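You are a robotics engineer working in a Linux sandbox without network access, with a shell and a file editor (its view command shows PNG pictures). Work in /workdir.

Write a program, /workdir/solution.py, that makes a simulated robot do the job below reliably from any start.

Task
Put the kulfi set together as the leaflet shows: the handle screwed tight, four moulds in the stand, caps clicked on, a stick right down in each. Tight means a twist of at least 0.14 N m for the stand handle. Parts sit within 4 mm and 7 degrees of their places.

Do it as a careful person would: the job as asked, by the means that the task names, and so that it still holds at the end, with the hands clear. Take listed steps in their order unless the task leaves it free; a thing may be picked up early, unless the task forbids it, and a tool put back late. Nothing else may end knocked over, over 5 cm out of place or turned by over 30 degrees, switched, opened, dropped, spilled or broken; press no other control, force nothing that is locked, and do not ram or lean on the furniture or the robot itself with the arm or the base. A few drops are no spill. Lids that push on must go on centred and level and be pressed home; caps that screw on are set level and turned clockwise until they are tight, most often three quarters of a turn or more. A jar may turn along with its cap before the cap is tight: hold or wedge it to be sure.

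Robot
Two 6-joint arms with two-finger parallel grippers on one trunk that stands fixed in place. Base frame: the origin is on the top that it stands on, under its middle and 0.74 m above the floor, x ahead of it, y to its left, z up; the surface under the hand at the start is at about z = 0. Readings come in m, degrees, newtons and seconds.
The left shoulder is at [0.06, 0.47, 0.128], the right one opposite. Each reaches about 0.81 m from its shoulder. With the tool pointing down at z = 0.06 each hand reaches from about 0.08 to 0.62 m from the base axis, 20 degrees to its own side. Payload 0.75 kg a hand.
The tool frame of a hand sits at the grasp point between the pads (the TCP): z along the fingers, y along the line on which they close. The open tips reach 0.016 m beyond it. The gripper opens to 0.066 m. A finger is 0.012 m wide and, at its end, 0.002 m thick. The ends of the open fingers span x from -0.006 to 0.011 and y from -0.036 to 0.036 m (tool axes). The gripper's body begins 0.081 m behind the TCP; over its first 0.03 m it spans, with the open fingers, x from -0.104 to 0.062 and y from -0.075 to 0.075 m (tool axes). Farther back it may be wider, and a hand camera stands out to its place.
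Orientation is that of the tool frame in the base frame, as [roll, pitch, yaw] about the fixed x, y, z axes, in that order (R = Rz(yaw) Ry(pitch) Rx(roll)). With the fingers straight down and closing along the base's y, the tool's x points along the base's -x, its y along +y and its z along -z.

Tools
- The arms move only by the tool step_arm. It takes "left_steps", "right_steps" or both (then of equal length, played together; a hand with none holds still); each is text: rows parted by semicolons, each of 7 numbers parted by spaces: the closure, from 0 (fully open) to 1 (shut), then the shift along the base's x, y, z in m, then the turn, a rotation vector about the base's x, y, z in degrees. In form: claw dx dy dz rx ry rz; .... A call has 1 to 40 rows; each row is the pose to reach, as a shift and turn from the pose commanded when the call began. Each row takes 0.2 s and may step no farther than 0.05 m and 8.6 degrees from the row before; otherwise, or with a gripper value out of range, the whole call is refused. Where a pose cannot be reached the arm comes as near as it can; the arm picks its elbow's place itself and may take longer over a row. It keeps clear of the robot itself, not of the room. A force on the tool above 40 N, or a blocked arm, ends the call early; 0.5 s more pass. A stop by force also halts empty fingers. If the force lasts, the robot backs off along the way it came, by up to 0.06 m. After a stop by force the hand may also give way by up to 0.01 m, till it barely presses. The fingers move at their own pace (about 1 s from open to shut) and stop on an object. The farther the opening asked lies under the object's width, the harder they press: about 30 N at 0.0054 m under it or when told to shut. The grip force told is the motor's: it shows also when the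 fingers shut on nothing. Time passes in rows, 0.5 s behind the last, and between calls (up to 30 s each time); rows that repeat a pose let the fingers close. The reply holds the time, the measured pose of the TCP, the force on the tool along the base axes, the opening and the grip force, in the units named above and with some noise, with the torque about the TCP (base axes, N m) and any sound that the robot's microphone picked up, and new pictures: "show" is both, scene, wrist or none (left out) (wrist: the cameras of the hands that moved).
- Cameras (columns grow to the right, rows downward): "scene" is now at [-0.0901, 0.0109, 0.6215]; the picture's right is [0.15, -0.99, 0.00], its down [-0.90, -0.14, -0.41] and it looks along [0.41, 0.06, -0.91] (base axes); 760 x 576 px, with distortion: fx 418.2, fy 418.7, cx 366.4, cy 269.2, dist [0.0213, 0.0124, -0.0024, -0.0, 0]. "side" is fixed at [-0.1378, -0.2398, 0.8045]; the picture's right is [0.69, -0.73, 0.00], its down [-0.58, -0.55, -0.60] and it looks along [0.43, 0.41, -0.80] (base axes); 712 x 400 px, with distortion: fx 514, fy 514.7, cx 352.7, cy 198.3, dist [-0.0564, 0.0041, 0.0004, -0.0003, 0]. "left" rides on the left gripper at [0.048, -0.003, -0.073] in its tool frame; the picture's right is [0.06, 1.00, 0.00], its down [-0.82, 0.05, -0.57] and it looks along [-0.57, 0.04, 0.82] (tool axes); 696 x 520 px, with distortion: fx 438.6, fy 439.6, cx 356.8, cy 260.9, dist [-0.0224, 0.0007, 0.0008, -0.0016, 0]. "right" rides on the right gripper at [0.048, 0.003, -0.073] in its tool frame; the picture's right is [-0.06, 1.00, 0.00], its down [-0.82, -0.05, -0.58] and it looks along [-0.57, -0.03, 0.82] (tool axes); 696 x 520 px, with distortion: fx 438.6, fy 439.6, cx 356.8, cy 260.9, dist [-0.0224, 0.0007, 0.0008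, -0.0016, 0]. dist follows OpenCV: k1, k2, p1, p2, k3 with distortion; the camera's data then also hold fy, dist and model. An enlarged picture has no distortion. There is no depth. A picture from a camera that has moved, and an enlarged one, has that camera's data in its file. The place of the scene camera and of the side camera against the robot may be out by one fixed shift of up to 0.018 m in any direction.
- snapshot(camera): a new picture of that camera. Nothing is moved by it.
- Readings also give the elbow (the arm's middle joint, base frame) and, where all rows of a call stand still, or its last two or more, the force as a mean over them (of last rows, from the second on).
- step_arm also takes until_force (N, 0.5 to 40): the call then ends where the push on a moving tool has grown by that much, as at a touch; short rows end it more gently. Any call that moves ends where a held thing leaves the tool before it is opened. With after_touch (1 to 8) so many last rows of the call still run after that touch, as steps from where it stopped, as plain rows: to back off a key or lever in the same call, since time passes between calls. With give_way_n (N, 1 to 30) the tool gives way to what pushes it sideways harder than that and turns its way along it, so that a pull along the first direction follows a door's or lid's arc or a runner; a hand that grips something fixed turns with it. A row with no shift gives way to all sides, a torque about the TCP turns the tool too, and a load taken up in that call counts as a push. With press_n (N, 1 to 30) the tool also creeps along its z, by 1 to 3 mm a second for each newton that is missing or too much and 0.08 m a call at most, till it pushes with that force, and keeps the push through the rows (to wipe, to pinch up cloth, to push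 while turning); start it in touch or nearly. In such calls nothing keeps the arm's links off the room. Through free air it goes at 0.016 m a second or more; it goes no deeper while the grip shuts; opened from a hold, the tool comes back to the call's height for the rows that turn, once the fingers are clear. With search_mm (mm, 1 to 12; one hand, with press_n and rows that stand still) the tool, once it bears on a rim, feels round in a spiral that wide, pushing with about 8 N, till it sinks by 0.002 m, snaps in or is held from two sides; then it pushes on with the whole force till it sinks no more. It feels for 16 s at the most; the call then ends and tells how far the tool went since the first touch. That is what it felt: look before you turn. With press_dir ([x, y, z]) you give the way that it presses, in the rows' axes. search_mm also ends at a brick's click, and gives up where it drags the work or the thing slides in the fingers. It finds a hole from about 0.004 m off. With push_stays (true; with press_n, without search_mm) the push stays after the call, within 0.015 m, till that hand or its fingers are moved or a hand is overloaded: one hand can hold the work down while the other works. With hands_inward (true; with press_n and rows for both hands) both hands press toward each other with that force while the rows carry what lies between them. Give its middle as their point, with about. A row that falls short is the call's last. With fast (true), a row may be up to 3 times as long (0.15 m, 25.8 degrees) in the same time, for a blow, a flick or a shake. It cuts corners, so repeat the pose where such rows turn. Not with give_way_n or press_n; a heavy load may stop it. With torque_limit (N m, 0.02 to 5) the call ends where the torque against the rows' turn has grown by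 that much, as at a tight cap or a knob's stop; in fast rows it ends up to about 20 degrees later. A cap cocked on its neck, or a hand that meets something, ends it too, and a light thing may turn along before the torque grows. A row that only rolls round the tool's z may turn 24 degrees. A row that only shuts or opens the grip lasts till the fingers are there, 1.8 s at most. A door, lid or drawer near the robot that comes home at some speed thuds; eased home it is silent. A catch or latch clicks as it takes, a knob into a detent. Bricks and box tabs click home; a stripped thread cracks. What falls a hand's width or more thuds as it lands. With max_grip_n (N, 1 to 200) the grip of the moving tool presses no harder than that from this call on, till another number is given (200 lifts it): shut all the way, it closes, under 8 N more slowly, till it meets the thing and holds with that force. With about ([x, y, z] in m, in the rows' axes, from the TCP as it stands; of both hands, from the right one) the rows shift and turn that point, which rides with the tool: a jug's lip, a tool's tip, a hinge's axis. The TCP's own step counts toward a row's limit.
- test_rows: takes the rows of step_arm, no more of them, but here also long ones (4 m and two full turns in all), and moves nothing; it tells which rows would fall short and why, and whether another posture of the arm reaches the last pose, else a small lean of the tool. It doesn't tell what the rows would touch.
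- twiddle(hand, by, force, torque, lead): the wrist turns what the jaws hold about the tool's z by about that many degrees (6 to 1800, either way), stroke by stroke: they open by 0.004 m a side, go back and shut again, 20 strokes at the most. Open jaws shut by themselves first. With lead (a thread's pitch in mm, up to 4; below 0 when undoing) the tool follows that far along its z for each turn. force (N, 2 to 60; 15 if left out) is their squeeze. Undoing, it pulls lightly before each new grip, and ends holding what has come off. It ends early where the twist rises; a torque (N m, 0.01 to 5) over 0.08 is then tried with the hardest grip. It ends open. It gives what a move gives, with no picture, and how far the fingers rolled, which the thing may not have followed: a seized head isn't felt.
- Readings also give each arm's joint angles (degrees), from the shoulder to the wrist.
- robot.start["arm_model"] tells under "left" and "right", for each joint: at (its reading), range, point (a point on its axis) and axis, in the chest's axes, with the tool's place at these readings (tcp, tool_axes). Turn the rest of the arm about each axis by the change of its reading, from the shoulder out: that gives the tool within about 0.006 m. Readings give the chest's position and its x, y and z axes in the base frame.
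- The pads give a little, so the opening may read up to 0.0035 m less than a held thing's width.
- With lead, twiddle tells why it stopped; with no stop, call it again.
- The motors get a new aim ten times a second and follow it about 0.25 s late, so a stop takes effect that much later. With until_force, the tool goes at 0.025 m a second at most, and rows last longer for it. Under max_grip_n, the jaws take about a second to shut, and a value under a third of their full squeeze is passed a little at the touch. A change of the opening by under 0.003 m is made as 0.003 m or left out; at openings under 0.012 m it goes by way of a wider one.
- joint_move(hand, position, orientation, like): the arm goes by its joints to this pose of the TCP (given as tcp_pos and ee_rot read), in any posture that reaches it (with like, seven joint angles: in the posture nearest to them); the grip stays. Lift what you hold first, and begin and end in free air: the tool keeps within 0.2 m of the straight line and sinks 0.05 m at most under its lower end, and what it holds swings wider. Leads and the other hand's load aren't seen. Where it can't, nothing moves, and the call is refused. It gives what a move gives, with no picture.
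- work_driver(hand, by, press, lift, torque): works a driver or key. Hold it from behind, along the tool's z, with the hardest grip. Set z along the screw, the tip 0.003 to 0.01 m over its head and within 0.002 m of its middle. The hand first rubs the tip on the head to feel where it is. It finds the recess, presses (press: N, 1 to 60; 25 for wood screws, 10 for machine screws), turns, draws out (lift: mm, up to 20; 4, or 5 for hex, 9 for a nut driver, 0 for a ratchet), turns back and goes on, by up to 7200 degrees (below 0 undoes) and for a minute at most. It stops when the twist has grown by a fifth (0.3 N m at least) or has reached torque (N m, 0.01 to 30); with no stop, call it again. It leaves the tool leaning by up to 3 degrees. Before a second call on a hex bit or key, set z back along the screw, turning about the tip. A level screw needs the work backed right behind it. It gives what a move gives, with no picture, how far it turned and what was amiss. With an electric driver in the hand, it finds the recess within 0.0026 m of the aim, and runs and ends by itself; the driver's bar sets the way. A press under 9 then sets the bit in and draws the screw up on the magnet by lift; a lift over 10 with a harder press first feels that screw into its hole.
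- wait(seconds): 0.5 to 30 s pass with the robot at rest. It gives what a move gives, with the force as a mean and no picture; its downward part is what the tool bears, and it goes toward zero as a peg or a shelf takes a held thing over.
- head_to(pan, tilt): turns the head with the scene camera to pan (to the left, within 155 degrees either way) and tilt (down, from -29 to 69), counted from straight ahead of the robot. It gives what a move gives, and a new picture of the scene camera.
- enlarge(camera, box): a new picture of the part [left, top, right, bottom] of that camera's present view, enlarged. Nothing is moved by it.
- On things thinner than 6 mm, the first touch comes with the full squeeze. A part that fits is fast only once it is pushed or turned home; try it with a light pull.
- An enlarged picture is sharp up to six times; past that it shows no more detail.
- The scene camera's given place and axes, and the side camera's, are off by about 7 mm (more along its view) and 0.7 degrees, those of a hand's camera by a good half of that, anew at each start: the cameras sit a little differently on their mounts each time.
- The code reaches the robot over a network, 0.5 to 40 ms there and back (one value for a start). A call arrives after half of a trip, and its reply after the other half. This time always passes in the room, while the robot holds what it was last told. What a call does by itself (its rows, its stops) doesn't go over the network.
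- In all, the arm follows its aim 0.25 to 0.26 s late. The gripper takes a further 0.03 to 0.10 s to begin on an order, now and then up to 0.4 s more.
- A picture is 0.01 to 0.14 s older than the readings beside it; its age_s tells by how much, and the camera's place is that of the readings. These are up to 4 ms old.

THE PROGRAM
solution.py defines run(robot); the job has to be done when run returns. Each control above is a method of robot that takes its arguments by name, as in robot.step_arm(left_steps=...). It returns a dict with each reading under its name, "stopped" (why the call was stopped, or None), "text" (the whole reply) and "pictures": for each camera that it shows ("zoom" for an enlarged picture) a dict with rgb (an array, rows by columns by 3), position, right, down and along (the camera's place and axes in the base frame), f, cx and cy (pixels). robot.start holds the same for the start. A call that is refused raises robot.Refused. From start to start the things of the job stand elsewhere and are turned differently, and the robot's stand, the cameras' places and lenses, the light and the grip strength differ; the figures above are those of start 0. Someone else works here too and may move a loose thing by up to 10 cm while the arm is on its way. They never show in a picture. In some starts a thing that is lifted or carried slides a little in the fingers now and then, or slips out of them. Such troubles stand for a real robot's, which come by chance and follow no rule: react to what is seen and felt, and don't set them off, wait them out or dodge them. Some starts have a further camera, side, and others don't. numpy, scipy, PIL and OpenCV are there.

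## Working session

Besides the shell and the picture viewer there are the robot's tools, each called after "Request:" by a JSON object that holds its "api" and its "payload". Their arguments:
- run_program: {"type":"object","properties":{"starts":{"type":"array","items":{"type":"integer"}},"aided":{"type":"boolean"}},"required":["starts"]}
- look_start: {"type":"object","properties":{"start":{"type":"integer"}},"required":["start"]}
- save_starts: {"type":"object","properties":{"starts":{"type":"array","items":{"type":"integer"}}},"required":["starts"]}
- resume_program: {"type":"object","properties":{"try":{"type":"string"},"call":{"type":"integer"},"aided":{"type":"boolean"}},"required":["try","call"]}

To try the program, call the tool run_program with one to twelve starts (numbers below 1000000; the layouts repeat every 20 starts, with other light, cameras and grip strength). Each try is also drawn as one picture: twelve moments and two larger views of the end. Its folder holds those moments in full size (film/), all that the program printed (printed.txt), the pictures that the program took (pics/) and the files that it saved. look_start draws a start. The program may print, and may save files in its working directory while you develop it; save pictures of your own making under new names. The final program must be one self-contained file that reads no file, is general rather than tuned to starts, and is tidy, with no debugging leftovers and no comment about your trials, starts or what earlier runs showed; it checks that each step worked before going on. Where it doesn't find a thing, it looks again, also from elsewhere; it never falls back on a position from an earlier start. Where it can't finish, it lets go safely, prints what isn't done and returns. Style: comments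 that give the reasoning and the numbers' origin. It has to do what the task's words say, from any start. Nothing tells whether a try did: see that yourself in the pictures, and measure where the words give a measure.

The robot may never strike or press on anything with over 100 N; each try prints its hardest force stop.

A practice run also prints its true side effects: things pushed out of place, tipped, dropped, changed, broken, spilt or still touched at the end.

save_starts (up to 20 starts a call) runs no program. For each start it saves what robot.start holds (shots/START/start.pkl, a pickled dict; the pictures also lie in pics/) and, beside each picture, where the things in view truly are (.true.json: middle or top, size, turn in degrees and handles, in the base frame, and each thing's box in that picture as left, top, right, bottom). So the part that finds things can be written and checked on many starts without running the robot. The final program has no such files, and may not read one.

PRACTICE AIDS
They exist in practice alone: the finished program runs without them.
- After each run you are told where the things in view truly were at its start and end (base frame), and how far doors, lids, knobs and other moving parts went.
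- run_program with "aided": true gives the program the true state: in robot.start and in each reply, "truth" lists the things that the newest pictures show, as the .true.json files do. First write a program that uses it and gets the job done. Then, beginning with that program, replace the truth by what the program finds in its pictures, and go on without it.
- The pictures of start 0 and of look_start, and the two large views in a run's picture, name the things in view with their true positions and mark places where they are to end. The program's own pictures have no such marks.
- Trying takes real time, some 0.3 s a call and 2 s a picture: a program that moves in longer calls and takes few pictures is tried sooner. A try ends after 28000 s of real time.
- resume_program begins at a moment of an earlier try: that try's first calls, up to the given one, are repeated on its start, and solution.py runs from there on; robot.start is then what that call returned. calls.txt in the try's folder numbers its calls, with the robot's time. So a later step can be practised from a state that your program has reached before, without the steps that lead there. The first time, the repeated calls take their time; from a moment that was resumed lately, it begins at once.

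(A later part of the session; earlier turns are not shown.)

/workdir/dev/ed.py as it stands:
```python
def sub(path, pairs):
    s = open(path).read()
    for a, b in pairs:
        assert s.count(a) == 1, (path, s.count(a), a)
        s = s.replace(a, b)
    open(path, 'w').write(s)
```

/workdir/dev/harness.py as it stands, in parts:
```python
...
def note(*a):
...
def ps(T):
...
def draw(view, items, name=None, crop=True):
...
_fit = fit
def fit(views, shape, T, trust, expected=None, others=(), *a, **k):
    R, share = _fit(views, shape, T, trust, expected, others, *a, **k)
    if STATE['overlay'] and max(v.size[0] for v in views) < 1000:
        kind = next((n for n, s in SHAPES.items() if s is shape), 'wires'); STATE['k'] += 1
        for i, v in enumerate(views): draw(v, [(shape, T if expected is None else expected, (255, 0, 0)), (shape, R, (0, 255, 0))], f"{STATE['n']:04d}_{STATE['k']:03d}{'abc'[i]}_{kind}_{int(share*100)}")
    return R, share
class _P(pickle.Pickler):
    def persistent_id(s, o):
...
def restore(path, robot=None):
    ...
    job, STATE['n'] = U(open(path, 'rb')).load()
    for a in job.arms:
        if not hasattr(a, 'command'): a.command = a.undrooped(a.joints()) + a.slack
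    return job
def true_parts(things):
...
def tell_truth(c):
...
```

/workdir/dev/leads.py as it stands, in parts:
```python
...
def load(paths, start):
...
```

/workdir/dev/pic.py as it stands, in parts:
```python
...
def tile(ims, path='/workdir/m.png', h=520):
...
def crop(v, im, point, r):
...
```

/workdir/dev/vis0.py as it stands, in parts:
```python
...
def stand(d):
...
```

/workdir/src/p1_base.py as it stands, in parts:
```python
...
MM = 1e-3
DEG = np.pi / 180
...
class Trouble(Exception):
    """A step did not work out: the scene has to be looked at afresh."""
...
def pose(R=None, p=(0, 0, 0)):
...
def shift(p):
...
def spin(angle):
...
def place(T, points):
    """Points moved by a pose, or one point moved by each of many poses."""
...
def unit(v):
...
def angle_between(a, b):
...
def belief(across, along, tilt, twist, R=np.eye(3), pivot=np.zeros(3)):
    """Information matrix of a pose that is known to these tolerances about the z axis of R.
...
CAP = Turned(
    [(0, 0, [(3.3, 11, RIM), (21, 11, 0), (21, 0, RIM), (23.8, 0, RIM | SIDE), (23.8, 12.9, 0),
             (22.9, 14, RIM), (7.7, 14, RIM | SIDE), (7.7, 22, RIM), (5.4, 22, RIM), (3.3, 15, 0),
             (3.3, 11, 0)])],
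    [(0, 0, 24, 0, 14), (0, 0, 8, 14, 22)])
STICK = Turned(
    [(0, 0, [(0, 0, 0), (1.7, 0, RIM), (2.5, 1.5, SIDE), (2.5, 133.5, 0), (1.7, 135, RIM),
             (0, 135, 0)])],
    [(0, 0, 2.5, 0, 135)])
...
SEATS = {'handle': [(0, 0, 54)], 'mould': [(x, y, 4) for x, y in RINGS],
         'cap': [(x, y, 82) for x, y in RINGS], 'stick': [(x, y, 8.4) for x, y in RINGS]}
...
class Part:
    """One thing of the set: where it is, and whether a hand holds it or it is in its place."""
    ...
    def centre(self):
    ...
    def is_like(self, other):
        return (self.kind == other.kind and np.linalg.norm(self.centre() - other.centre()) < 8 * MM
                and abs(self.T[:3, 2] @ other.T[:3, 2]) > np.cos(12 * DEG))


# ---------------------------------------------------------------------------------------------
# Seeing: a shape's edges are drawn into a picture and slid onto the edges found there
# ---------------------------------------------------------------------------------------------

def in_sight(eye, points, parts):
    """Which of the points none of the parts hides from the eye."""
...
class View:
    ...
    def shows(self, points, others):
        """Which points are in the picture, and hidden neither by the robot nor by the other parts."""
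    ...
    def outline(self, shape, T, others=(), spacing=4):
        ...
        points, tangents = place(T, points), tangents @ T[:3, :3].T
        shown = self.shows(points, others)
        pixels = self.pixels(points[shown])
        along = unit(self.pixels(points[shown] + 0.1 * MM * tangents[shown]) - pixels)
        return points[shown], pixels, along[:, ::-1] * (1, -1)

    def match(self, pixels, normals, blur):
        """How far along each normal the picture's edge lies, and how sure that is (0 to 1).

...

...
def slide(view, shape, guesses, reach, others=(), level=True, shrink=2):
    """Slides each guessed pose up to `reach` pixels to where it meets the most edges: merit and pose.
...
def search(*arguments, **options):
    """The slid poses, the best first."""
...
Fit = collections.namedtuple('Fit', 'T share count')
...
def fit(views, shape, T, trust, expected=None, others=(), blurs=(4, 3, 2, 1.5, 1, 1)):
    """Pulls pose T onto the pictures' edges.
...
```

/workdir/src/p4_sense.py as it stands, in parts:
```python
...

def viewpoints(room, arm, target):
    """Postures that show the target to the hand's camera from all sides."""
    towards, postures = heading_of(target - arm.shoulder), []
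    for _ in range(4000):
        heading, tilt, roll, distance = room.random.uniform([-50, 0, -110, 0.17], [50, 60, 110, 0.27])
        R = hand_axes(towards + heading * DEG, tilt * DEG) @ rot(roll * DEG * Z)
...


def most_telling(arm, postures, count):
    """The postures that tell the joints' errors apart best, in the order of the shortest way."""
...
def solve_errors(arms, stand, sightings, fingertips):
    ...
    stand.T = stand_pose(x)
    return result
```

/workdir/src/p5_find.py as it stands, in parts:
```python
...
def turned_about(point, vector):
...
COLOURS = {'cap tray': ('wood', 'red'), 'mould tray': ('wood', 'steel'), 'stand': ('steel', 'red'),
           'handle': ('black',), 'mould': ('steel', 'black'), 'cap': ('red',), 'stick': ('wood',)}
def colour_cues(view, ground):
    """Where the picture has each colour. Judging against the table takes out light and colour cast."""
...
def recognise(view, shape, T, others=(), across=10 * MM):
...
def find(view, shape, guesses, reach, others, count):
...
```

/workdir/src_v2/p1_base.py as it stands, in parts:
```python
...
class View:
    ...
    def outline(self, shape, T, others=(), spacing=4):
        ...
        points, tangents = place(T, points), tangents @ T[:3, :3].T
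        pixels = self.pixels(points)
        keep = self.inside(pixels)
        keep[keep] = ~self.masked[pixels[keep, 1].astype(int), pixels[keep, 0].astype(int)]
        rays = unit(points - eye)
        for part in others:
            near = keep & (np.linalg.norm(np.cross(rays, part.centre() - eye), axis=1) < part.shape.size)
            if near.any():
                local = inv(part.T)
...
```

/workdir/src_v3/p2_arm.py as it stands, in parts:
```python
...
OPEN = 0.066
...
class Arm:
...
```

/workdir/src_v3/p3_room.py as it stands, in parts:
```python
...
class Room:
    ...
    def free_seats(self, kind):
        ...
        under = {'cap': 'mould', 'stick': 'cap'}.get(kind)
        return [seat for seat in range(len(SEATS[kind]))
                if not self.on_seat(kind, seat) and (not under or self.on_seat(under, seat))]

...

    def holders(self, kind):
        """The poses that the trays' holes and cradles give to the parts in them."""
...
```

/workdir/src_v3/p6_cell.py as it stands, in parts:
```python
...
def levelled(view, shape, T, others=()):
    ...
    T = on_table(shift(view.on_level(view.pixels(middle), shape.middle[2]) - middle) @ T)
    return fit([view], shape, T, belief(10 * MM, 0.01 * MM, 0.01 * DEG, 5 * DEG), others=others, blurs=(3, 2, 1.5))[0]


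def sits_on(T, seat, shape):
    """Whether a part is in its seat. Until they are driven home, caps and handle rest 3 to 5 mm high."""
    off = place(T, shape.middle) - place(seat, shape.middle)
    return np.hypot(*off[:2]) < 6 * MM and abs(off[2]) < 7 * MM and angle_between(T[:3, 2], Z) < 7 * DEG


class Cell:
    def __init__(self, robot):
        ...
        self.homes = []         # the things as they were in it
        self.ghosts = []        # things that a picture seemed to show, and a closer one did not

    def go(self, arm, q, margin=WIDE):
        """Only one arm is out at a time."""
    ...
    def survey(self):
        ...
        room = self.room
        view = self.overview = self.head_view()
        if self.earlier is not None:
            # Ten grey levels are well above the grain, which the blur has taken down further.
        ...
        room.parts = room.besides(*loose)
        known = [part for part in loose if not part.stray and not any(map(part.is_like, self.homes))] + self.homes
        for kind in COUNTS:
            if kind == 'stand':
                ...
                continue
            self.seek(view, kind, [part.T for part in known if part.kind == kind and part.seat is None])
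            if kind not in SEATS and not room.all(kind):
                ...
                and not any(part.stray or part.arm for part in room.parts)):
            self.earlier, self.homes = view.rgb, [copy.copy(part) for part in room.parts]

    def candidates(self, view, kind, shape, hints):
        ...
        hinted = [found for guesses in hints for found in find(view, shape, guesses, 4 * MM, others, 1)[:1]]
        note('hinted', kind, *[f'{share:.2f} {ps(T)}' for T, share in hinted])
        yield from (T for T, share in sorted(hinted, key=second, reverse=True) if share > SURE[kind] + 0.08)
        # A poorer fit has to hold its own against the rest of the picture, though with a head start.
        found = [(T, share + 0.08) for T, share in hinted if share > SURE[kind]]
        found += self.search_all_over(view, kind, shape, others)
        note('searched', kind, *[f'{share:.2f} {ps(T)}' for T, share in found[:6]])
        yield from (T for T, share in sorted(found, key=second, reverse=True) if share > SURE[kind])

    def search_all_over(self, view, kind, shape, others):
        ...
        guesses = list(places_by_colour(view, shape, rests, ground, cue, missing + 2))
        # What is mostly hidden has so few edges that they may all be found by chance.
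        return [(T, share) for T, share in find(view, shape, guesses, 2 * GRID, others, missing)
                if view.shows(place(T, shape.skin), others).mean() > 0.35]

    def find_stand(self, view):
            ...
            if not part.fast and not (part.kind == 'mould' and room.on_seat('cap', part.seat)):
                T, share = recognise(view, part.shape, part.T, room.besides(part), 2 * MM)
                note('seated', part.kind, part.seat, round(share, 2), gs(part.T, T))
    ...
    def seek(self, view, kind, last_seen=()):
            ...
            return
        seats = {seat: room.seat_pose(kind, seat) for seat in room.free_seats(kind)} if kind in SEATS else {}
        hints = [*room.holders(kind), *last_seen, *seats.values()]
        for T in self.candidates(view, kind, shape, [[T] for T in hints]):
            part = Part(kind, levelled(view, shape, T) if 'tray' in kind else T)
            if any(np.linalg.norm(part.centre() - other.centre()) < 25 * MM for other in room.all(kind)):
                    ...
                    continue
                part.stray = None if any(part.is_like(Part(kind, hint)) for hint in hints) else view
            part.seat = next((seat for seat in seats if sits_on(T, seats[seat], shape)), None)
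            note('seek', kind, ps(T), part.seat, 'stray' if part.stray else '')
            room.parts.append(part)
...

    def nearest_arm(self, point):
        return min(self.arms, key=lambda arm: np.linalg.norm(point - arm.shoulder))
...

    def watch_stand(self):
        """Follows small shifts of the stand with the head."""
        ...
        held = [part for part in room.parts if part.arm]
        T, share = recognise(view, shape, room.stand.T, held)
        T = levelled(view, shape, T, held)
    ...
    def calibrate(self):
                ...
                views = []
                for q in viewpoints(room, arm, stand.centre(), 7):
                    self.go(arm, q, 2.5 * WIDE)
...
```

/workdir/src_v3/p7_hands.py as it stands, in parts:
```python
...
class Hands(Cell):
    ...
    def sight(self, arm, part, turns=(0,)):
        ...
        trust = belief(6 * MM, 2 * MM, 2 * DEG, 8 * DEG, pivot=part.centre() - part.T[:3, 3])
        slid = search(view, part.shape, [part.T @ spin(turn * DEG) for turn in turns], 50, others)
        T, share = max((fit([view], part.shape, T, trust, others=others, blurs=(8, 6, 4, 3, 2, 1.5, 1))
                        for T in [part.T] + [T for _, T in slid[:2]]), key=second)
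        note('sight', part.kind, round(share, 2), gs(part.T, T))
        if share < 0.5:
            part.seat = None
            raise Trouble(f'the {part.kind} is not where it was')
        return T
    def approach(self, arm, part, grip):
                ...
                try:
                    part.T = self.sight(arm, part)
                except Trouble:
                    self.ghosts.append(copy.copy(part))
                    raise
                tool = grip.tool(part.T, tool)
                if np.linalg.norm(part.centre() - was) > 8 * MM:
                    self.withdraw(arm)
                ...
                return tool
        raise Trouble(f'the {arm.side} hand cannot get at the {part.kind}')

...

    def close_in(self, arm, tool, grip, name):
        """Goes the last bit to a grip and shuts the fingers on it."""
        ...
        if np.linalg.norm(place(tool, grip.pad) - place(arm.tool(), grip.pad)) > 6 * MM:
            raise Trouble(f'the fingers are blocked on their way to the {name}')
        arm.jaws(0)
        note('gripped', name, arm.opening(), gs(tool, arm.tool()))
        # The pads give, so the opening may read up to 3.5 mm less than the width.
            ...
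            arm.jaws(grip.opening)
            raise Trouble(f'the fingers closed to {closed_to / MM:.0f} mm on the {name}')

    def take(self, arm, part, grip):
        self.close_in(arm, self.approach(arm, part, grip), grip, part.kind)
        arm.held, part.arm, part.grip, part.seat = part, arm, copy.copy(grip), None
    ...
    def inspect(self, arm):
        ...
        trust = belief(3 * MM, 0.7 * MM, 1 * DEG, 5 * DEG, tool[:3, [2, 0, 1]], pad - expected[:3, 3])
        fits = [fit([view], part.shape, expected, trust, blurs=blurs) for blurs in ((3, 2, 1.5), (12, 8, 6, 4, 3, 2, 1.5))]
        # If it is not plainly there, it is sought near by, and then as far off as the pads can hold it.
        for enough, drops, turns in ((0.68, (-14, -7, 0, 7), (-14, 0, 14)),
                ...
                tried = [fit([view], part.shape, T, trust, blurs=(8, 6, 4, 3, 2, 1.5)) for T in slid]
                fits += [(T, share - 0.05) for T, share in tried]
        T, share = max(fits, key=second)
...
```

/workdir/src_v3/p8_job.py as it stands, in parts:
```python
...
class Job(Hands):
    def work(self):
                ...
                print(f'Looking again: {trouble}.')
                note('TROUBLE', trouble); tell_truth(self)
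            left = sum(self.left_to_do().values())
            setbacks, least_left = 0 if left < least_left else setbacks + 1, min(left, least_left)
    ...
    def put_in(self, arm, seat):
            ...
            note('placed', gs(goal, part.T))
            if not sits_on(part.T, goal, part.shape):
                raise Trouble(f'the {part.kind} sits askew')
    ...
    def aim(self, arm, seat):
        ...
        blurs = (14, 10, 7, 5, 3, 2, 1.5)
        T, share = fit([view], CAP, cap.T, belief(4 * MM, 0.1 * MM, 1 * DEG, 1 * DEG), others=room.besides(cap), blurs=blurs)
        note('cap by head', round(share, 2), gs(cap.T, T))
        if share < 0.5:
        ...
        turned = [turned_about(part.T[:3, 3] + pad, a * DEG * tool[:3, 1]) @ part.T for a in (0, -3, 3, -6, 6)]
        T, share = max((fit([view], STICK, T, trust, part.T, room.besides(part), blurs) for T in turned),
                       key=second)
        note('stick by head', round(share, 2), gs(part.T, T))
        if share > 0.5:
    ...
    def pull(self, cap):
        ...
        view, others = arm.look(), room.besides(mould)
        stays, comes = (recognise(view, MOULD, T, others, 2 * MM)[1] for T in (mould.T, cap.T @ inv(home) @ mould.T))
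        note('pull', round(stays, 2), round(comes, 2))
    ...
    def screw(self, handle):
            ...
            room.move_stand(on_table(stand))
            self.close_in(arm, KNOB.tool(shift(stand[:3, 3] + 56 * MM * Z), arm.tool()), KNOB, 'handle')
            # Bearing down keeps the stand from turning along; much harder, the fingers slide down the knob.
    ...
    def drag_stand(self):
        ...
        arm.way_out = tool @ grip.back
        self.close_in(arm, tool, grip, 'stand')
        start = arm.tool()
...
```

```bash
cd /workdir && python - <<'E'
import sys; sys.path.insert(0,'dev')
from ed import sub
s=open('src/p6_cell.py').read()
a=s.index('    def nearest_arm'); b=s.index('    def watch_stand')
s=s[:a]+'''    def look_at(self, points, others=(), views=()):
        """A hand's picture from where most of these points show, and from another side than these views."""
        middle = points.mean(axis=0)

        def merit(stance):
            arm, q = stance
            eye = (arm.tool(q) @ arm.mount())[:3, 3]
            apart = min([angle_between(eye - middle, view.T[:3, 3] - middle) for view in views] + [50 * DEG])
            return apart * (0.1 + in_sight(eye, points, others).mean())

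        for arm in sorted(self.arms, key=lambda arm: np.linalg.norm(middle - arm.shoulder)):
            postures = viewpoints(self.room, arm, middle, 0.22)
            if len(postures):
                self.go(*max(((arm, q) for q in postures), key=merit), 2 * WIDE)
                arm.jaws(OPEN)
                return arm.look()
        raise Trouble(f'no hand can look at {middle.round(2)}')

    def look_around(self, kind):
        """Searches the table with the hands' cameras, first round the stand, which hides the most."""
        room, spots = self.room, self.room.ground()
        squares = np.array(list(itertools.product((0.14, 0.31, 0.48), (-0.4, -0.2, 0, 0.2, 0.4), [0])))
        for square in sorted(squares, key=lambda square: np.linalg.norm(square - room.stand.centre() - 0.06 * X)):
            near = spots[np.abs(spots - square).max(axis=1) < 0.1] + 5 * MM * Z
            if len(near) > 50:
                self.seek(self.look_at(near[::5], room.parts, [self.overview]), kind)
            if any(part.seat is None for part in room.all(kind)):
                return
        self.earlier, self.ghosts = None, []    # it may have been ruled out wrongly
        raise Trouble(f'a {kind} is nowhere to be seen')

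    def examine(self, part):
        """A stray may lean on something in any way, so it is fitted freely to pictures from three sides."""
        others, views = self.room.besides(part), [part.stray]
        for _ in range(2):
            views.append(self.look_at(place(part.T, part.shape.skin), others, views))
        T, share, _ = triangulate(views, part.shape, part.T, others)
        note('examined', part.kind, round(share, 2), ps(part.T), ps(T), place(T, part.shape.middle))
        tell_truth(self)
        if share < 0.63:
            self.ghosts.append(Part(part.kind, part.T))
            raise Trouble(f'what looked like a {part.kind} is none')
        part.T, part.stray = T, None
        part.seat = self.room.seat_of(part)

    def doubt(self, part, reason):
        """The trouble to raise when a part is not as it seemed. If it seems so again, it is examined."""
        self.doubts.append(Part(part.kind, part.T))
        return Trouble(reason)

'''+s[b:]
open('src/p6_cell.py','w').write(s)
sub('src/p6_cell.py', [
('''others=others, blurs=(3, 2, 1.5))[0]''','''others=others, blurs=(3, 2, 1.5)).T'''),
('''def sits_on(T, seat, shape):
    """Whether a part is in its seat. Until they are driven home, caps and handle rest 3 to 5 mm high."""
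    off = place(T, shape.middle) - place(seat, shape.middle)
    return np.hypot(*off[:2]) < 6 * MM and abs(off[2]) < 7 * MM and angle_between(T[:3, 2], Z) < 7 * DEG


''',''),
('''closer one did not
''','''closer one did not
        self.doubts = []        # things that a hand did not find as they seemed
'''),
('''        view = self.overview = self.head_view()
''','''        self.overview = None    # frees its memory first
        view = self.overview = self.head_view()
'''),
('''        known = [part for part in loose if not part.stray and not any(map(part.is_like, self.homes))] + self.homes
''','''        moved = [part for part in loose if not any(map(part.is_like, self.homes))]
'''),
('''[part.T for part in known if part.kind == kind and part.seat is None]''','''[part.T for part in moved if part.kind == kind]'''),
('''self.earlier, self.homes = view.rgb, [copy.copy(part) for part in room.parts]''',
 '''self.earlier, self.homes = cv2.convertScaleAbs(view.rgb), [copy.copy(part) for part in room.parts]'''),
('''        note('hinted', kind, *[f'{share:.2f} {ps(T)}' for T, share in hinted])
        yield from (T for T, share in sorted(hinted, key=second, reverse=True) if share > SURE[kind] + 0.08)
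''','''        note('hinted', kind, *[f'{share:.2f}/{n} {ps(T)}' for T, share, n in hinted])
        yield from (T for T, share, _ in sorted(hinted, key=evidence, reverse=True) if share > SURE[kind] + 0.08)
'''),
('''        found = [(T, share + 0.08) for T, share in hinted if share > SURE[kind]]
''','''        found = [Fit(T, share + 0.08, count) for T, share, count in hinted if share > SURE[kind]]
'''),
('''        note('searched', kind, *[f'{share:.2f} {ps(T)}' for T, share in found[:6]])
        yield from (T for T, share in sorted(found, key=second, reverse=True) if share > SURE[kind])
''','''        note('searched', kind, *[f'{share:.2f}/{n} {ps(T)}' for T, share, n in found[:6]])
        yield from (T for T, share, _ in sorted(found, key=evidence, reverse=True) if share > SURE[kind])
'''),
('''        return [(T, share) for T, share in find(view, shape, guesses, 2 * GRID, others, missing)
                if view.shows(place(T, shape.skin), others).mean() > 0.35]
''','''        return [found for found in find(view, shape, guesses, 2 * GRID, others, missing)
                if view.shows(place(found.T, shape.skin), others).mean() > 0.35]
'''),
('''T, share = recognise(view, part.shape''','''T, share, _ = recognise(view, part.shape'''),
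('''T, share = recognise(view, shape, room.stand.T''','''T, share, _ = recognise(view, shape, room.stand.T'''),
('''        seats = {seat: room.seat_pose(kind, seat) for seat in room.free_seats(kind)} if kind in SEATS else {}
        hints = [*room.holders(kind), *last_seen, *seats.values()]
        for T in self.candidates(view, kind, shape, [[T] for T in hints]):
''','''        usual = room.holders(kind) + [room.seat_pose(kind, seat) for seat in room.free_seats(kind)]
        usual += [home.T for home in self.homes if home.kind == kind and home.seat is None]
        for T in self.candidates(view, kind, shape, [[T] for T in [*usual, *last_seen]]):
'''),
('''                part.stray = None if any(part.is_like(Part(kind, hint)) for hint in hints) else view
            part.seat = next((seat for seat in seats if sits_on(T, seats[seat], shape)), None)
''','''                if any(map(part.is_like, self.doubts)) or not any(part.is_like(Part(kind, U)) for U in usual):
                    part.stray = view
            part.seat = None if part.stray else room.seat_of(part)
'''),
('''viewpoints(room, arm, stand.centre(), 7):''','''most_telling(arm, viewpoints(room, arm, stand.centre(), 0.17), 7):'''),
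])
sub('src/p3_room.py', [
('''range(len(SEATS[kind]))
''','''range(len(SEATS.get(kind, ())))
'''),
('''    def holders(self''','''    def seat_of(self, part):
        return next((seat for seat in self.free_seats(part.kind) if part.sits_on(self.seat_pose(part.kind, seat))), None)

    def holders(self'''),
])
sub('src/p1_base.py', [
('''np.cos(12 * DEG))
''','''np.cos(12 * DEG))

    def sits_on(self, seat):
        """Whether it is in a seat of this pose. Until driven home, caps and handle rest 3 to 5 mm high."""
        off = self.centre() - place(seat, self.shape.middle)
        return np.hypot(*off[:2]) < 6 * MM and abs(off[2]) < 7 * MM and angle_between(self.T[:3, 2], Z) < 7 * DEG
'''),
])
sub('src/p4_sense.py', [
('''def viewpoints(room, arm, target):
    """Postures that show the target to the hand's camera from all sides."""
''','''def viewpoints(room, arm, target, nearest):
    """Postures that show the target to the hand's camera from all sides, from this far or a bit more."""
'''),
('''[-50, 0, -110, 0.17], [50, 60, 110, 0.27]''','''[-50, 0, -110, nearest], [50, 60, 110, nearest + 0.1]'''),
])
open('src/p5_find.py','a').write('''

def triangulate(views, shape, T, others):
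    """A part's pose from several pictures, when T is how it seemed to lie in the first of them.

    One picture leaves open how far off the part is, and how it slopes towards that camera.
    """
    middle = place(T, shape.middle)
    ray = unit(middle - views[0].T[:3, 3])
    across = unit(np.cross(ray, T[:3, 2]))
    turned = [turned_about(middle, slope * DEG * across) @ T for slope in range(0, 360, 10)]
    guesses = [shift((height * MM - place(U, shape.skin)[:, 2].min()) / ray[2] * ray) @ U
               for U in turned for height in range(0, 101, 10)]
    slid = [list(slide(view, shape, guesses, 14, others, level=False)) for view in views]
    merits = np.sum([[merit for merit, _ in row] for row in slid], axis=0)

    def best(guesses):
        return max((fit(views, shape, U, belief(10 * MM, 10 * MM, 10 * DEG, 10 * DEG, pivot=U[:3, :3] @ shape.middle),
                        others=others, blurs=(8, 6, 4, 3, 2, 1.5)) for U in guesses), key=evidence)

    found = best([T] + [row[i][1] for row in slid[1:] for i in np.argsort(-merits)[:6]])
    # Only its ends tell where a long thing lies along its axis, and they pull from close by alone.
    return best([found.T @ shift(along * shape.height * Z) for along in np.linspace(-0.24, 0.24, 9)])
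''')
sub('src/p7_hands.py', [
('''        slid = search(view, part.shape, [part.T @ spin(turn * DEG) for turn in turns], 50, others)
        T, share = max((fit([view], part.shape, T, trust, others=others, blurs=(8, 6, 4, 3, 2, 1.5, 1))
                        for T in [part.T] + [T for _, T in slid[:2]]), key=second)
''','''        slid = search(view, part.shape, [part.T @ spin(turn * DEG) for turn in turns], 50, others)
        T, share, _ = max((fit([view], part.shape, T, trust, others=others, blurs=(8, 6, 4, 3, 2, 1.5, 1))
                           for T in [part.T] + slid[:2]), key=evidence)
'''),
('''            raise Trouble(f'the {part.kind} is not where it was')''','''            raise self.doubt(part, f'the {part.kind} is not where it was')'''),
('''                try:
                    part.T = self.sight(arm, part)
                except Trouble:
                    self.ghosts.append(copy.copy(part))
                    raise
''','''                part.T = self.sight(arm, part)
'''),
('''raise Trouble(f'the {arm.side} hand cannot get at the {part.kind}')''','''raise self.doubt(part, f'the {arm.side} hand cannot get at the {part.kind}')'''),
('''def close_in(self, arm, tool, grip, name):''','''def close_in(self, arm, tool, grip, part):'''),
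('''raise Trouble(f'the fingers are blocked on their way to the {name}')''','''raise self.doubt(part, f'the fingers are blocked on their way to the {part.kind}')'''),
('''note('gripped', name,''','''note('gripped', part.kind,'''),
('''raise Trouble(f'the fingers closed to {closed_to / MM:.0f} mm on the {name}')''','''raise self.doubt(part, f'the fingers closed to {closed_to / MM:.0f} mm on the {part.kind}')'''),
('''grip), grip, part.kind)''','''grip), grip, part)'''),
('''        fits = [fit([view], part.shape, expected, trust, blurs=blurs) for blurs in ((3, 2, 1.5), (12, 8, 6, 4, 3, 2, 1.5))]
''','''        fits = [fit([view], part.shape, expected, trust, blurs=(*wide, 3, 2, 1.5))[:2] for wide in ((), (12, 8, 6, 4))]
'''),
('''for T, share in tried]''','''for T, share, _ in tried]'''),
])
sub('src/p8_job.py', [
('''                note('TROUBLE', trouble); tell_truth(self)
''','''                note('TROUBLE', trouble); tell_truth(self)
'''),
('''if not sits_on(part.T, goal, part.shape):''','''if not part.sits_on(goal):'''),
('''        T, share = fit([view], CAP, cap.T, belief(4 * MM, 0.1 * MM, 1 * DEG, 1 * DEG), others=room.besides(cap), blurs=blurs)
''','''        trust = belief(4 * MM, 0.1 * MM, 1 * DEG, 1 * DEG)
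        T, share, _ = fit([view], CAP, cap.T, trust, others=room.besides(cap), blurs=blurs)
'''),
('''        T, share = max((fit([view], STICK, T, trust, part.T, room.besides(part), blurs) for T in turned),
                       key=second)
''','''        T, share, _ = max((fit([view], STICK, T, trust, part.T, room.besides(part), blurs) for T in turned), key=second)
'''),
('''others, 2 * MM)[1] for T''','''others, 2 * MM).share for T'''),
('''KNOB, 'handle')''','''KNOB, handle)'''),
('''grip, 'stand')''','''grip, stand)'''),
])
sub('dev/harness.py', [
('''    R, share = _fit(views, shape, T, trust, expected, others, *a, **k)
''','''    result = _fit(views, shape, T, trust, expected, others, *a, **k); R, share, _ = result
'''),
('''    return R, share
''','''    return result
'''),
('''    for a in job.arms:
        if not hasattr''','''    job.__dict__.setdefault('doubts', [])
    for a in job.arms:
        if not hasattr'''),
])
E
cat > dev/s1.py <<'E'
# redo the surveys that had strays, from their checkpoints
from pic import *
import harness
def cases():
    for f in sorted(glob.glob('/workdir/runs/02[3-9]_*/log.txt')):
        run = f.split('/')[-2]; L = open(f).read().split('\n'); flag = False; k = 0
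        for l in L:
            if 'searched' in l and int(l[1:].split()[0]) > 70: flag = True
            if 'vs truth' in l and flag:
                flag = False; k += 1
                if k <= 4: yield run, int(l[1:].split()[0])
if __name__ == '__main__':
  todo = [(a.split(':')[0], int(a.split(':')[1])) for a in sys.argv[1:]] or list(cases())
  if len(sys.argv) > 1: harness.LOG = sys.stdout
  for run, n in todo:
    job = restore(f'/workdir/runs/{run}/ck_{n}.pkl'); truth = true_parts(pickle.load(open(f'/workdir/runs/{run}/truth{n}.pkl', 'rb')))
    room, view = job.room, job.overview; job.ghosts = []
    old = [p for p in room.parts if p.kind in SEATS and p.seat is None and not p.arm and (p.stray or not any(map(p.is_like, job.homes)))]
    room.parts = room.besides(*old); before = list(room.parts); t = time.time()
    for kind in SEATS: job.seek(view, kind)
    def err(p): return min(([round(x * 1e3) for x in p.centre() - q.centre()] for q in truth if q.kind == p.kind), key=np.linalg.norm, default=None)
    print(run, n, f'{time.time() - t:.1f}s', 'old', [(p.kind, err(p)) for p in old], 'new', [(p.kind, err(p), round(p.T[2, 2], 2)) for p in room.besides(*before)], 'missing', sum(COUNTS.values()) - len(room.parts), flush=True)
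E
cd dev && timeout 550 python s1.py
```

```text
023_start120 112 2.5s old [('handle', [-3, 0, 0])] new [('handle', [-3, 0, 0], np.float64(1.0))] missing 0
023_start120 142 2.8s old [('handle', [-2, 0, -1])] new [('handle', [-2, 0, -1], np.float64(0.04))] missing 0
023_start120 584 1.6s old [('cap', [-2, 1, 1])] new [('cap', [-2, 1, 1], np.float64(1.0))] missing 0
023_start122 467 1.6s old [('cap', [1, 0, 0])] new [('cap', [2, 0, 0], np.float64(1.0))] missing 0
023_start123 551 4.2s old [('stick', [-8, 6, 18])] new [('stick', [-22, 21, 39], np.float64(0.57))] missing 0
023_start123 664 3.7s old [('stick', [-23, 22, 38])] new [('stick', [-23, 21, 39], np.float64(0.57))] missing 0
023_start123 693 3.7s old [('stick', [-22, 22, 39])] new [('stick', [-95, -149, -16], np.float64(0.87))] missing 0
023_start123 722 3.7s old [('stick', [-23, 25, 39])] new [('stick', [-95, -140, -16], np.float64(0.87))] missing 0
023_start125 310 2.8s old [('mould', [0, 3, -2])] new [('mould', [0, 3, -2], np.float64(0.11))] missing 0
023_start127 328 2.8s old [('mould', [-32, 27, -3])] new [('mould', [-34, 14, -5], np.float64(0.81))] missing 0
023_start127 343 2.7s old [('mould', [4, 30, -31])] new [('mould', [8, -21, 28], np.float64(0.82))] missing 0
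023_start127 361 2.8s old [('mould', [-4, 0, 1])] new [('mould', [-34, 14, -5], np.float64(0.81))] missing 0
023_start128 91 2.6s old [('handle', [37, -33, -53])] new [('handle', [37, -33, -53], np.float64(0.04))] missing 0
023_start128 119 0.2s old [] new [('handle', [38, -33, -51], np.float64(0.09))] missing 0
023_start128 178 0.0s old [] new [] missing 0
023_start128 191 0.2s old [] new [('handle', [38, -33, -51], np.float64(0.09))] missing 0
023_start130 414 1.6s old [('cap', [-5, 0, 0])] new [('cap', [-5, 0, 0], np.float64(1.0))] missing 0
023_start131 552 4.6s old [('stick', [21, -9, 32])] new [('stick', [-41, 27, 33], np.float64(0.58))] missing 0
```

```bash
cd /workdir/dev && cat > s2.py <<'E'
from pic import *
import harness
ims=[]
for a in sys.argv[1:]:
    run, n = a.split(':'); n = int(n)
    job = restore(f'/workdir/runs/{run}/ck_{n}.pkl'); T = pickle.load(open(f'/workdir/runs/{run}/truth{n}.pkl', 'rb')); truth = true_parts(T)
    room, view = job.room, job.overview; job.ghosts = []
    old = [p for p in room.parts if p.kind in SEATS and p.seat is None and not p.arm and (p.stray or not any(map(p.is_like, job.homes)))]
    room.parts = room.besides(*old); before = list(room.parts); kind = old[0].kind
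    lost = max((q for q in truth if q.kind == kind), key=lambda q: min([np.linalg.norm(q.centre() - p.centre()) for p in room.all(kind)] + [1]))
    harness.LOG = sys.stdout; job.seek(view, kind); print(lost.centre())
    im = draw(view, [(p.shape, p.T, (0, 255, 0)) for p in room.besides(*before)])
    cues = colour_cues(view, room.ground()); cue = np.any([cues[c] for c in COLOURS[kind]], axis=0)
    ch = np.dstack([view.changed * 255, cue * 255, 0 * cue]).astype(np.uint8)
    ims.append(np.concatenate([crop(view, x, lost.centre(), 0.13) for x in (im, ch)], axis=0))
tile(ims, h=900)
E
python s2.py 023_start127:328 023_start123:551 023_start131:552 | cut -c1-420
```

```text
[328 0s] hinted mould 0.48/91 (248.0,242.3,30.5) z(57.3,-1.0,-0.00) 0.42/88 (247.1,327.3,30.6) z(57.2,3.4,0.00) 0.45/81 (371.3,250.0,29.6) z(57.3,-1.8,-0.01) 0.55/80 (370.4,323.0,30.1) z(57.3,-1.8,-0.02) 0.42/120 (369.7,12.0,4.9) z(1.8,0.9,1.00) 0.43/80 (372.2,250.1,28.5) z(57.3,-1.1,-0.01) 0.54/80 (370.8,323.3,29.6) z(57.3,-1.6,-0.02) 0.47/91 (247.5,243.8,29.5) z(57.3,-1.6,-0.00) 0.43/88 (247.5,328.0,29.9) z(57.2,3.
[328 0s] searched mould 0.64/145 (292.6,80.2,8.0) z(-18.8,-28.2,0.81) 0.62/152 (189.0,0.9,11.9) z(46.0,18.6,0.50) 0.72/94 (251.5,60.0,76.8) z(36.7,15.9,-0.72) 0.63/135 (332.5,82.4,8.3) z(-32.7,7.6,0.81) 0.60/151 (227.7,15.7,9.1) z(-33.0,-2.6,0.82) 0.60/153 (182.2,25.4,10.7) z(48.5,10.2,0.50)
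[328 0s] seek mould (292.6,80.2,8.0) z(-18.8,-28.2,0.81) None stray
[0.195 0.035 0.016]
[551 0s] hinted stick 0.76/96 (217.8,-228.7,4.2) z(0.1,-0.2,1.00) 0.73/86 (262.9,-228.5,4.2) z(0.0,-0.3,1.00) 0.72/61 (308.6,-228.9,3.9) z(-0.1,-0.1,1.00) 0.32/88 (359.2,-226.6,4.7) z(0.4,-0.1,1.00) 0.16/42 (299.6,124.0,8.5) z(0.1,-0.2,1.00) 0.45/46 (250.7,69.0,8.5) z(0.1,-0.1,1.00) 0.20/42 (316.9,30.9,8.1) z(-0.1,-0.5,1.00) 0.45/26 (360.6,88.6,9.1) z(0.4,0.0,1.00) 0.34/88 (355.6,-231.3,5.9) z(1.3,0.3,1.00) 0.76/96 (
[551 0s] searched stick 0.84/96 (217.8,-228.7,4.2) z(0.1,-0.2,1.00) 0.81/86 (262.9,-228.5,4.2) z(0.0,-0.3,1.00) 0.80/61 (308.6,-228.9,3.9) z(-0.1,-0.1,1.00) 0.84/96 (217.8,-228.7,4.2) z(0.1,-0.2,1.00) 0.83/52 (263.3,-228.7,4.1) z(-0.1,-0.2,1.00) 0.81/90 (308.0,-228.5,4.2) z(-0.0,-0.2,1.00)
[551 0s] seek stick (369.2,-67.8,6.2) z(-25.6,-39.5,0.57) None stray
[ 0.361 -0.135  0.006]
[552 0s] hinted stick 0.79/86 (267.7,-329.6,4.2) z(0.1,-0.1,1.00) 0.81/37 (314.3,-331.1,4.0) z(-1.0,-1.0,1.00) 0.79/44 (355.6,-328.0,4.1) z(-0.7,-0.9,1.00) 0.23/79 (398.3,-333.3,4.2) z(0.5,0.6,1.00) 0.39/43 (316.3,-89.3,7.9) z(-0.2,0.1,1.00) 0.41/40 (388.1,-103.8,9.0) z(0.6,1.0,1.00) 0.42/42 (393.8,-30.4,7.5) z(-0.4,0.2,1.00) 0.47/43 (324.7,-26.8,8.6) z(0.1,-0.4,1.00) 0.80/84 (312.5,-329.3,5.0) z(-0.6,-1.4,1.00) 0.79
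[552 0s] searched stick 0.87/86 (267.7,-329.6,4.2) z(0.1,-0.1,1.00) 0.89/37 (314.3,-331.1,4.0) z(-1.0,-1.0,1.00) 0.87/44 (355.6,-328.0,4.1) z(-0.7,-0.9,1.00) 0.88/84 (312.5,-329.3,5.0) z(-0.6,-1.4,1.00) 0.87/86 (267.7,-329.6,4.1) z(0.1,-0.2,1.00) 0.88/60 (355.3,-327.5,4.4) z(-0.6,-1.1,1.00)
[552 0s] seek stick (465.2,-314.4,5.7) z(-40.4,23.7,0.58) None stray
[ 0.459 -0.313  0.012]
```

View /workdir/m.png

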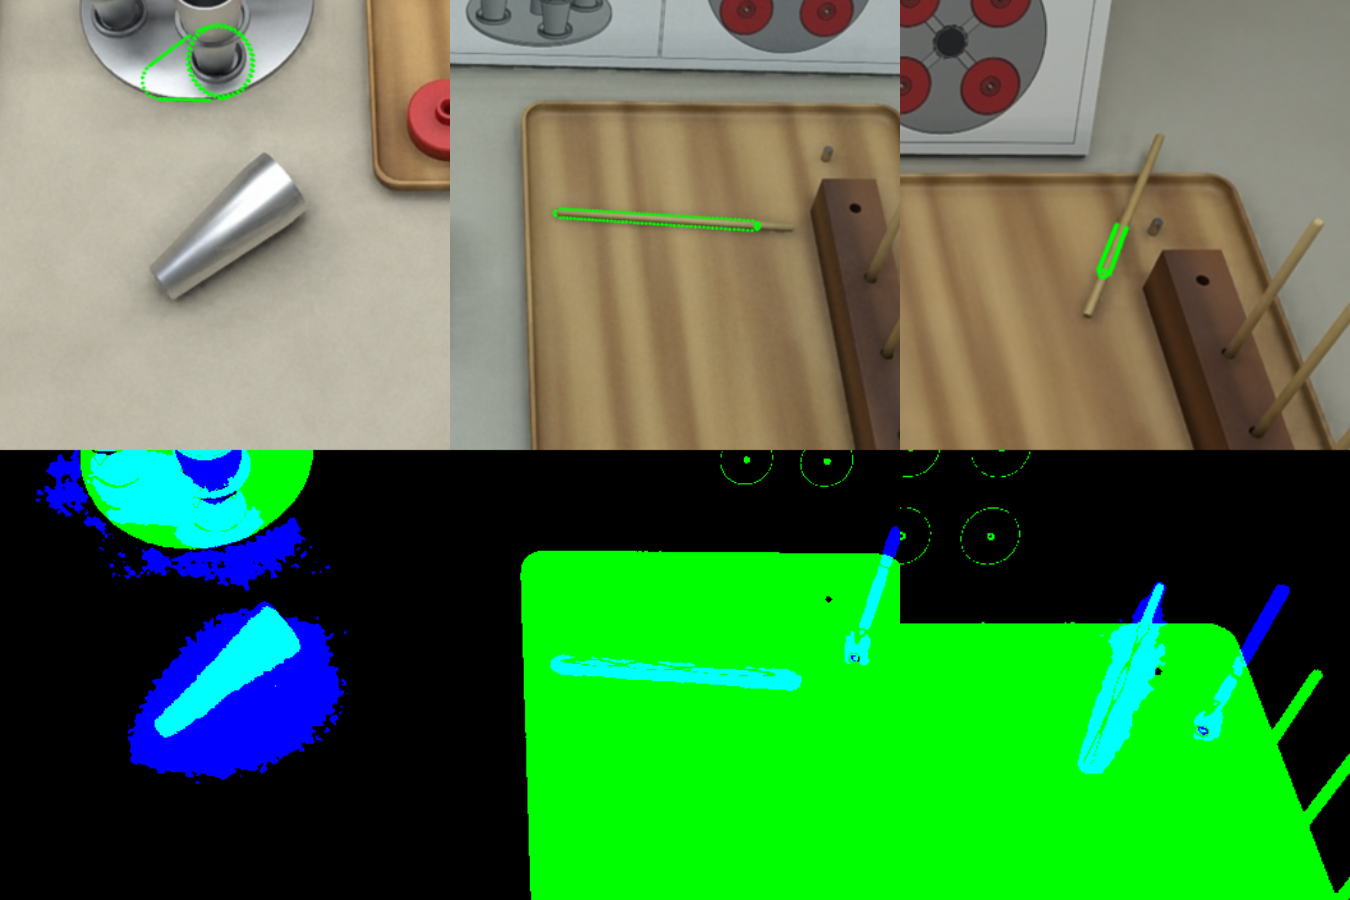

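```bash
cd /workdir && python - <<'E'
import sys; sys.path.insert(0,'dev')
from ed import sub
sub('src/p1_base.py', [
('''        shown = self.shows(points, others)
        pixels = self.pixels(points[shown])
        along = unit(self.pixels(points[shown] + 0.1 * MM * tangents[shown]) - pixels)
        return points[shown], pixels, along[:, ::-1] * (1, -1)
''','''        pixels = self.pixels(points)
        along = (self.pixels(points + 0.1 * step * tangents) - pixels) / (0.1 * spacing)
        # A foreshortened edge keeps fewer of its points.
        kept = np.diff(np.linalg.norm(along, axis=1).clip(max=1).cumsum().round(), prepend=0) > 0
        kept[kept] = self.shows(points[kept], others)
        return points[kept], pixels[kept], unit(along[kept])[:, ::-1] * (1, -1)
'''),
('''    def match(self''','''    def focused(self, region):
        """A copy with all edges blurred away but those in and near this region."""
        solid = (cv2.blur(region.astype(np.float32), (5, 5)) > 0.5).astype(np.float32)
        near = cv2.GaussianBlur(cv2.dilate(solid, np.ones((25, 25))), (0, 0), 3)
        view = copy.copy(self)
        view.rgb, view.maps = cv2.blendLinear(self.rgb, cv2.blur(self.rgb, (41, 41)), near, 1 - near), {}
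        return view

    def match(self'''),
])
sub('src/p6_cell.py', [
('''        # What is mostly hidden has''','''        if kind in SEATS and self.homes:
            view = view.focused(cue)
        # What is mostly hidden has'''),
])
E
cd dev; timeout 550 python s1.py; python s2.py 023_start127:328 023_start123:551 023_start131:552 | grep -v hinted | cut -c1-420
```

```text
023_start120 112 2.7s old [('handle', [-3, 0, 0])] new [] missing 1
023_start120 142 3.0s old [('handle', [-2, 0, -1])] new [] missing 1
023_start120 584 1.7s old [('cap', [-2, 1, 1])] new [('cap', [-2, 1, 1], np.float64(1.0))] missing 0
023_start122 467 2.0s old [('cap', [1, 0, 0])] new [('cap', [1, 0, 0], np.float64(1.0))] missing 0
023_start123 551 5.4s old [('stick', [-8, 6, 18])] new [('stick', [4, 1, 0], np.float64(0.0))] missing 0
023_start123 664 4.8s old [('stick', [-23, 22, 38])] new [('stick', [3, 1, 0], np.float64(0.0))] missing 0
023_start123 693 4.8s old [('stick', [-22, 22, 39])] new [('stick', [3, 1, 1], np.float64(-0.0))] missing 0
023_start123 722 4.8s old [('stick', [-23, 25, 39])] new [('stick', [-185, 10, 15], np.float64(0.25))] missing 0
023_start125 310 3.7s old [('mould', [0, 3, -2])] new [('mould', [0, 2, -2], np.float64(0.12))] missing 0
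023_start127 328 3.5s old [('mould', [-32, 27, -3])] new [('mould', [-2, 1, 0], np.float64(0.13))] missing 0
023_start127 343 3.6s old [('mould', [4, 30, -31])] new [('mould', [-2, 1, -1], np.float64(0.13))] missing 0
023_start127 361 3.6s old [('mould', [-4, 0, 1])] new [('mould', [-3, 1, 0], np.float64(0.13))] missing 0
023_start128 91 3.5s old [('handle', [37, -33, -53])] new [('handle', [-8, -5, 0], np.float64(1.0))] missing 0
023_start128 119 0.2s old [] new [('handle', [36, -32, -51], np.float64(0.09))] missing 0
023_start128 178 0.0s old [] new [] missing 0
023_start128 191 0.2s old [] new [('handle', [38, -33, -51], np.float64(0.09))] missing 0
023_start130 414 1.8s old [('cap', [-5, 0, 0])] new [('cap', [-5, 0, 0], np.float64(1.0))] missing 0
023_start131 552 5.2s old [('stick', [21, -9, 32])] new [('stick', [3, -1, -5], np.float64(-0.0))] missing 0
[328 0s] searched mould 0.81/87 (164.9,69.8,10.1) z(36.0,-44.0,0.13) 0.67/128 (164.7,69.5,11.2) z(24.0,-43.7,0.49) 0.60/130 (176.9,58.4,7.2) z(4.8,-32.5,0.82) 0.58/130 (177.0,58.2,7.4) z(4.5,-32.3,0.82) 0.65/75 (354.1,51.7,50.5) z(-48.9,20.4,-0.38) 0.67/56 (310.2,118.3,12.2) z(6.5,-56.6,0.11)
[328 0s] seek mould (164.9,69.8,10.1) z(36.0,-44.0,0.13) None stray
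[0.195 0.035 0.016]
[551 0s] searched stick 0.85/62 (217.8,-228.8,4.2) z(0.1,-0.2,1.00) 0.81/56 (262.9,-228.5,4.2) z(0.0,-0.3,1.00) 0.81/51 (308.6,-228.9,3.8) z(-0.1,-0.1,1.00) 0.85/62 (217.9,-228.8,4.2) z(0.1,-0.2,1.00) 0.83/37 (263.3,-228.7,4.1) z(-0.1,-0.2,1.00) 0.81/65 (306.9,-227.8,4.7) z(0.3,-0.4,1.00)
[551 0s] seek stick (360.1,-201.6,6.2) z(3.8,57.2,0.00) None stray
[ 0.361 -0.135  0.006]
[552 0s] searched stick 0.88/69 (267.7,-329.6,4.2) z(0.1,-0.1,1.00) 0.88/70 (312.4,-329.4,5.0) z(-0.6,-1.4,1.00) 0.87/38 (355.5,-328.1,4.1) z(-0.6,-0.8,1.00) 0.88/70 (312.6,-329.3,5.0) z(-0.6,-1.4,1.00) 0.88/69 (267.7,-329.6,4.1) z(0.1,-0.2,1.00) 0.87/68 (355.2,-327.6,4.4) z(-0.6,-1.0,1.00)
[552 0s] seek stick (521.1,-346.7,6.9) z(-49.9,28.1,-0.00) None stray
[ 0.459 -0.313  0.012]
```

```bash
cd /workdir/dev; python s2.py 023_start120:112 023_start120:142 023_start123:722 | grep -v hinted | cut -c1-420
```

```text
[112 0s] searched handle 0.53/109 (123.2,47.3,0.2) z(1.6,0.7,1.00) 0.46/97 (95.6,36.6,97.4) z(36.4,14.0,-0.73) 0.35/105 (172.8,59.8,6.1) z(-34.9,-11.2,0.77) 0.34/105 (167.3,72.3,5.9) z(-32.5,-16.9,0.77) 0.28/100 (188.8,96.0,6.2) z(-28.0,-23.1,0.77) 0.27/104 (181.1,104.1,5.6) z(-24.1,-27.3,0.77)
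[0.129 0.049 0.061]
[142 0s] searched handle 0.32/98 (35.4,-19.3,9.8) z(52.8,22.1,0.04) 0.35/129 (236.8,75.4,9.8) z(-50.6,-26.7,0.04) 0.31/106 (175.2,51.9,6.1) z(-32.3,-17.4,0.77) 0.31/104 (178.2,42.6,5.3) z(-34.4,-13.1,0.77) 0.30/102 (39.5,-28.5,9.2) z(50.6,26.7,0.05) 0.29/118 (168.2,-29.4,5.8) z(-28.3,24.2,0.76)
[0.186 0.046 0.012]
[722 0s] searched stick 0.79/112 (178.7,-59.7,3.4) z(-5.7,-55.1,0.25) 0.81/102 (355.2,-201.2,6.9) z(3.5,57.2,-0.00) 0.78/109 (178.8,-182.0,2.9) z(-5.7,55.1,0.26) 0.79/98 (445.1,-135.3,6.5) z(-12.3,-53.9,0.26) 0.81/92 (444.8,-179.2,6.7) z(-12.0,54.1,0.26) 0.78/97 (444.4,-76.0,6.7) z(-11.7,-54.1,0.26)
[722 0s] seek stick (178.7,-59.7,3.4) z(-5.7,-55.1,0.25) None stray
[ 0.357 -0.135  0.006]
```

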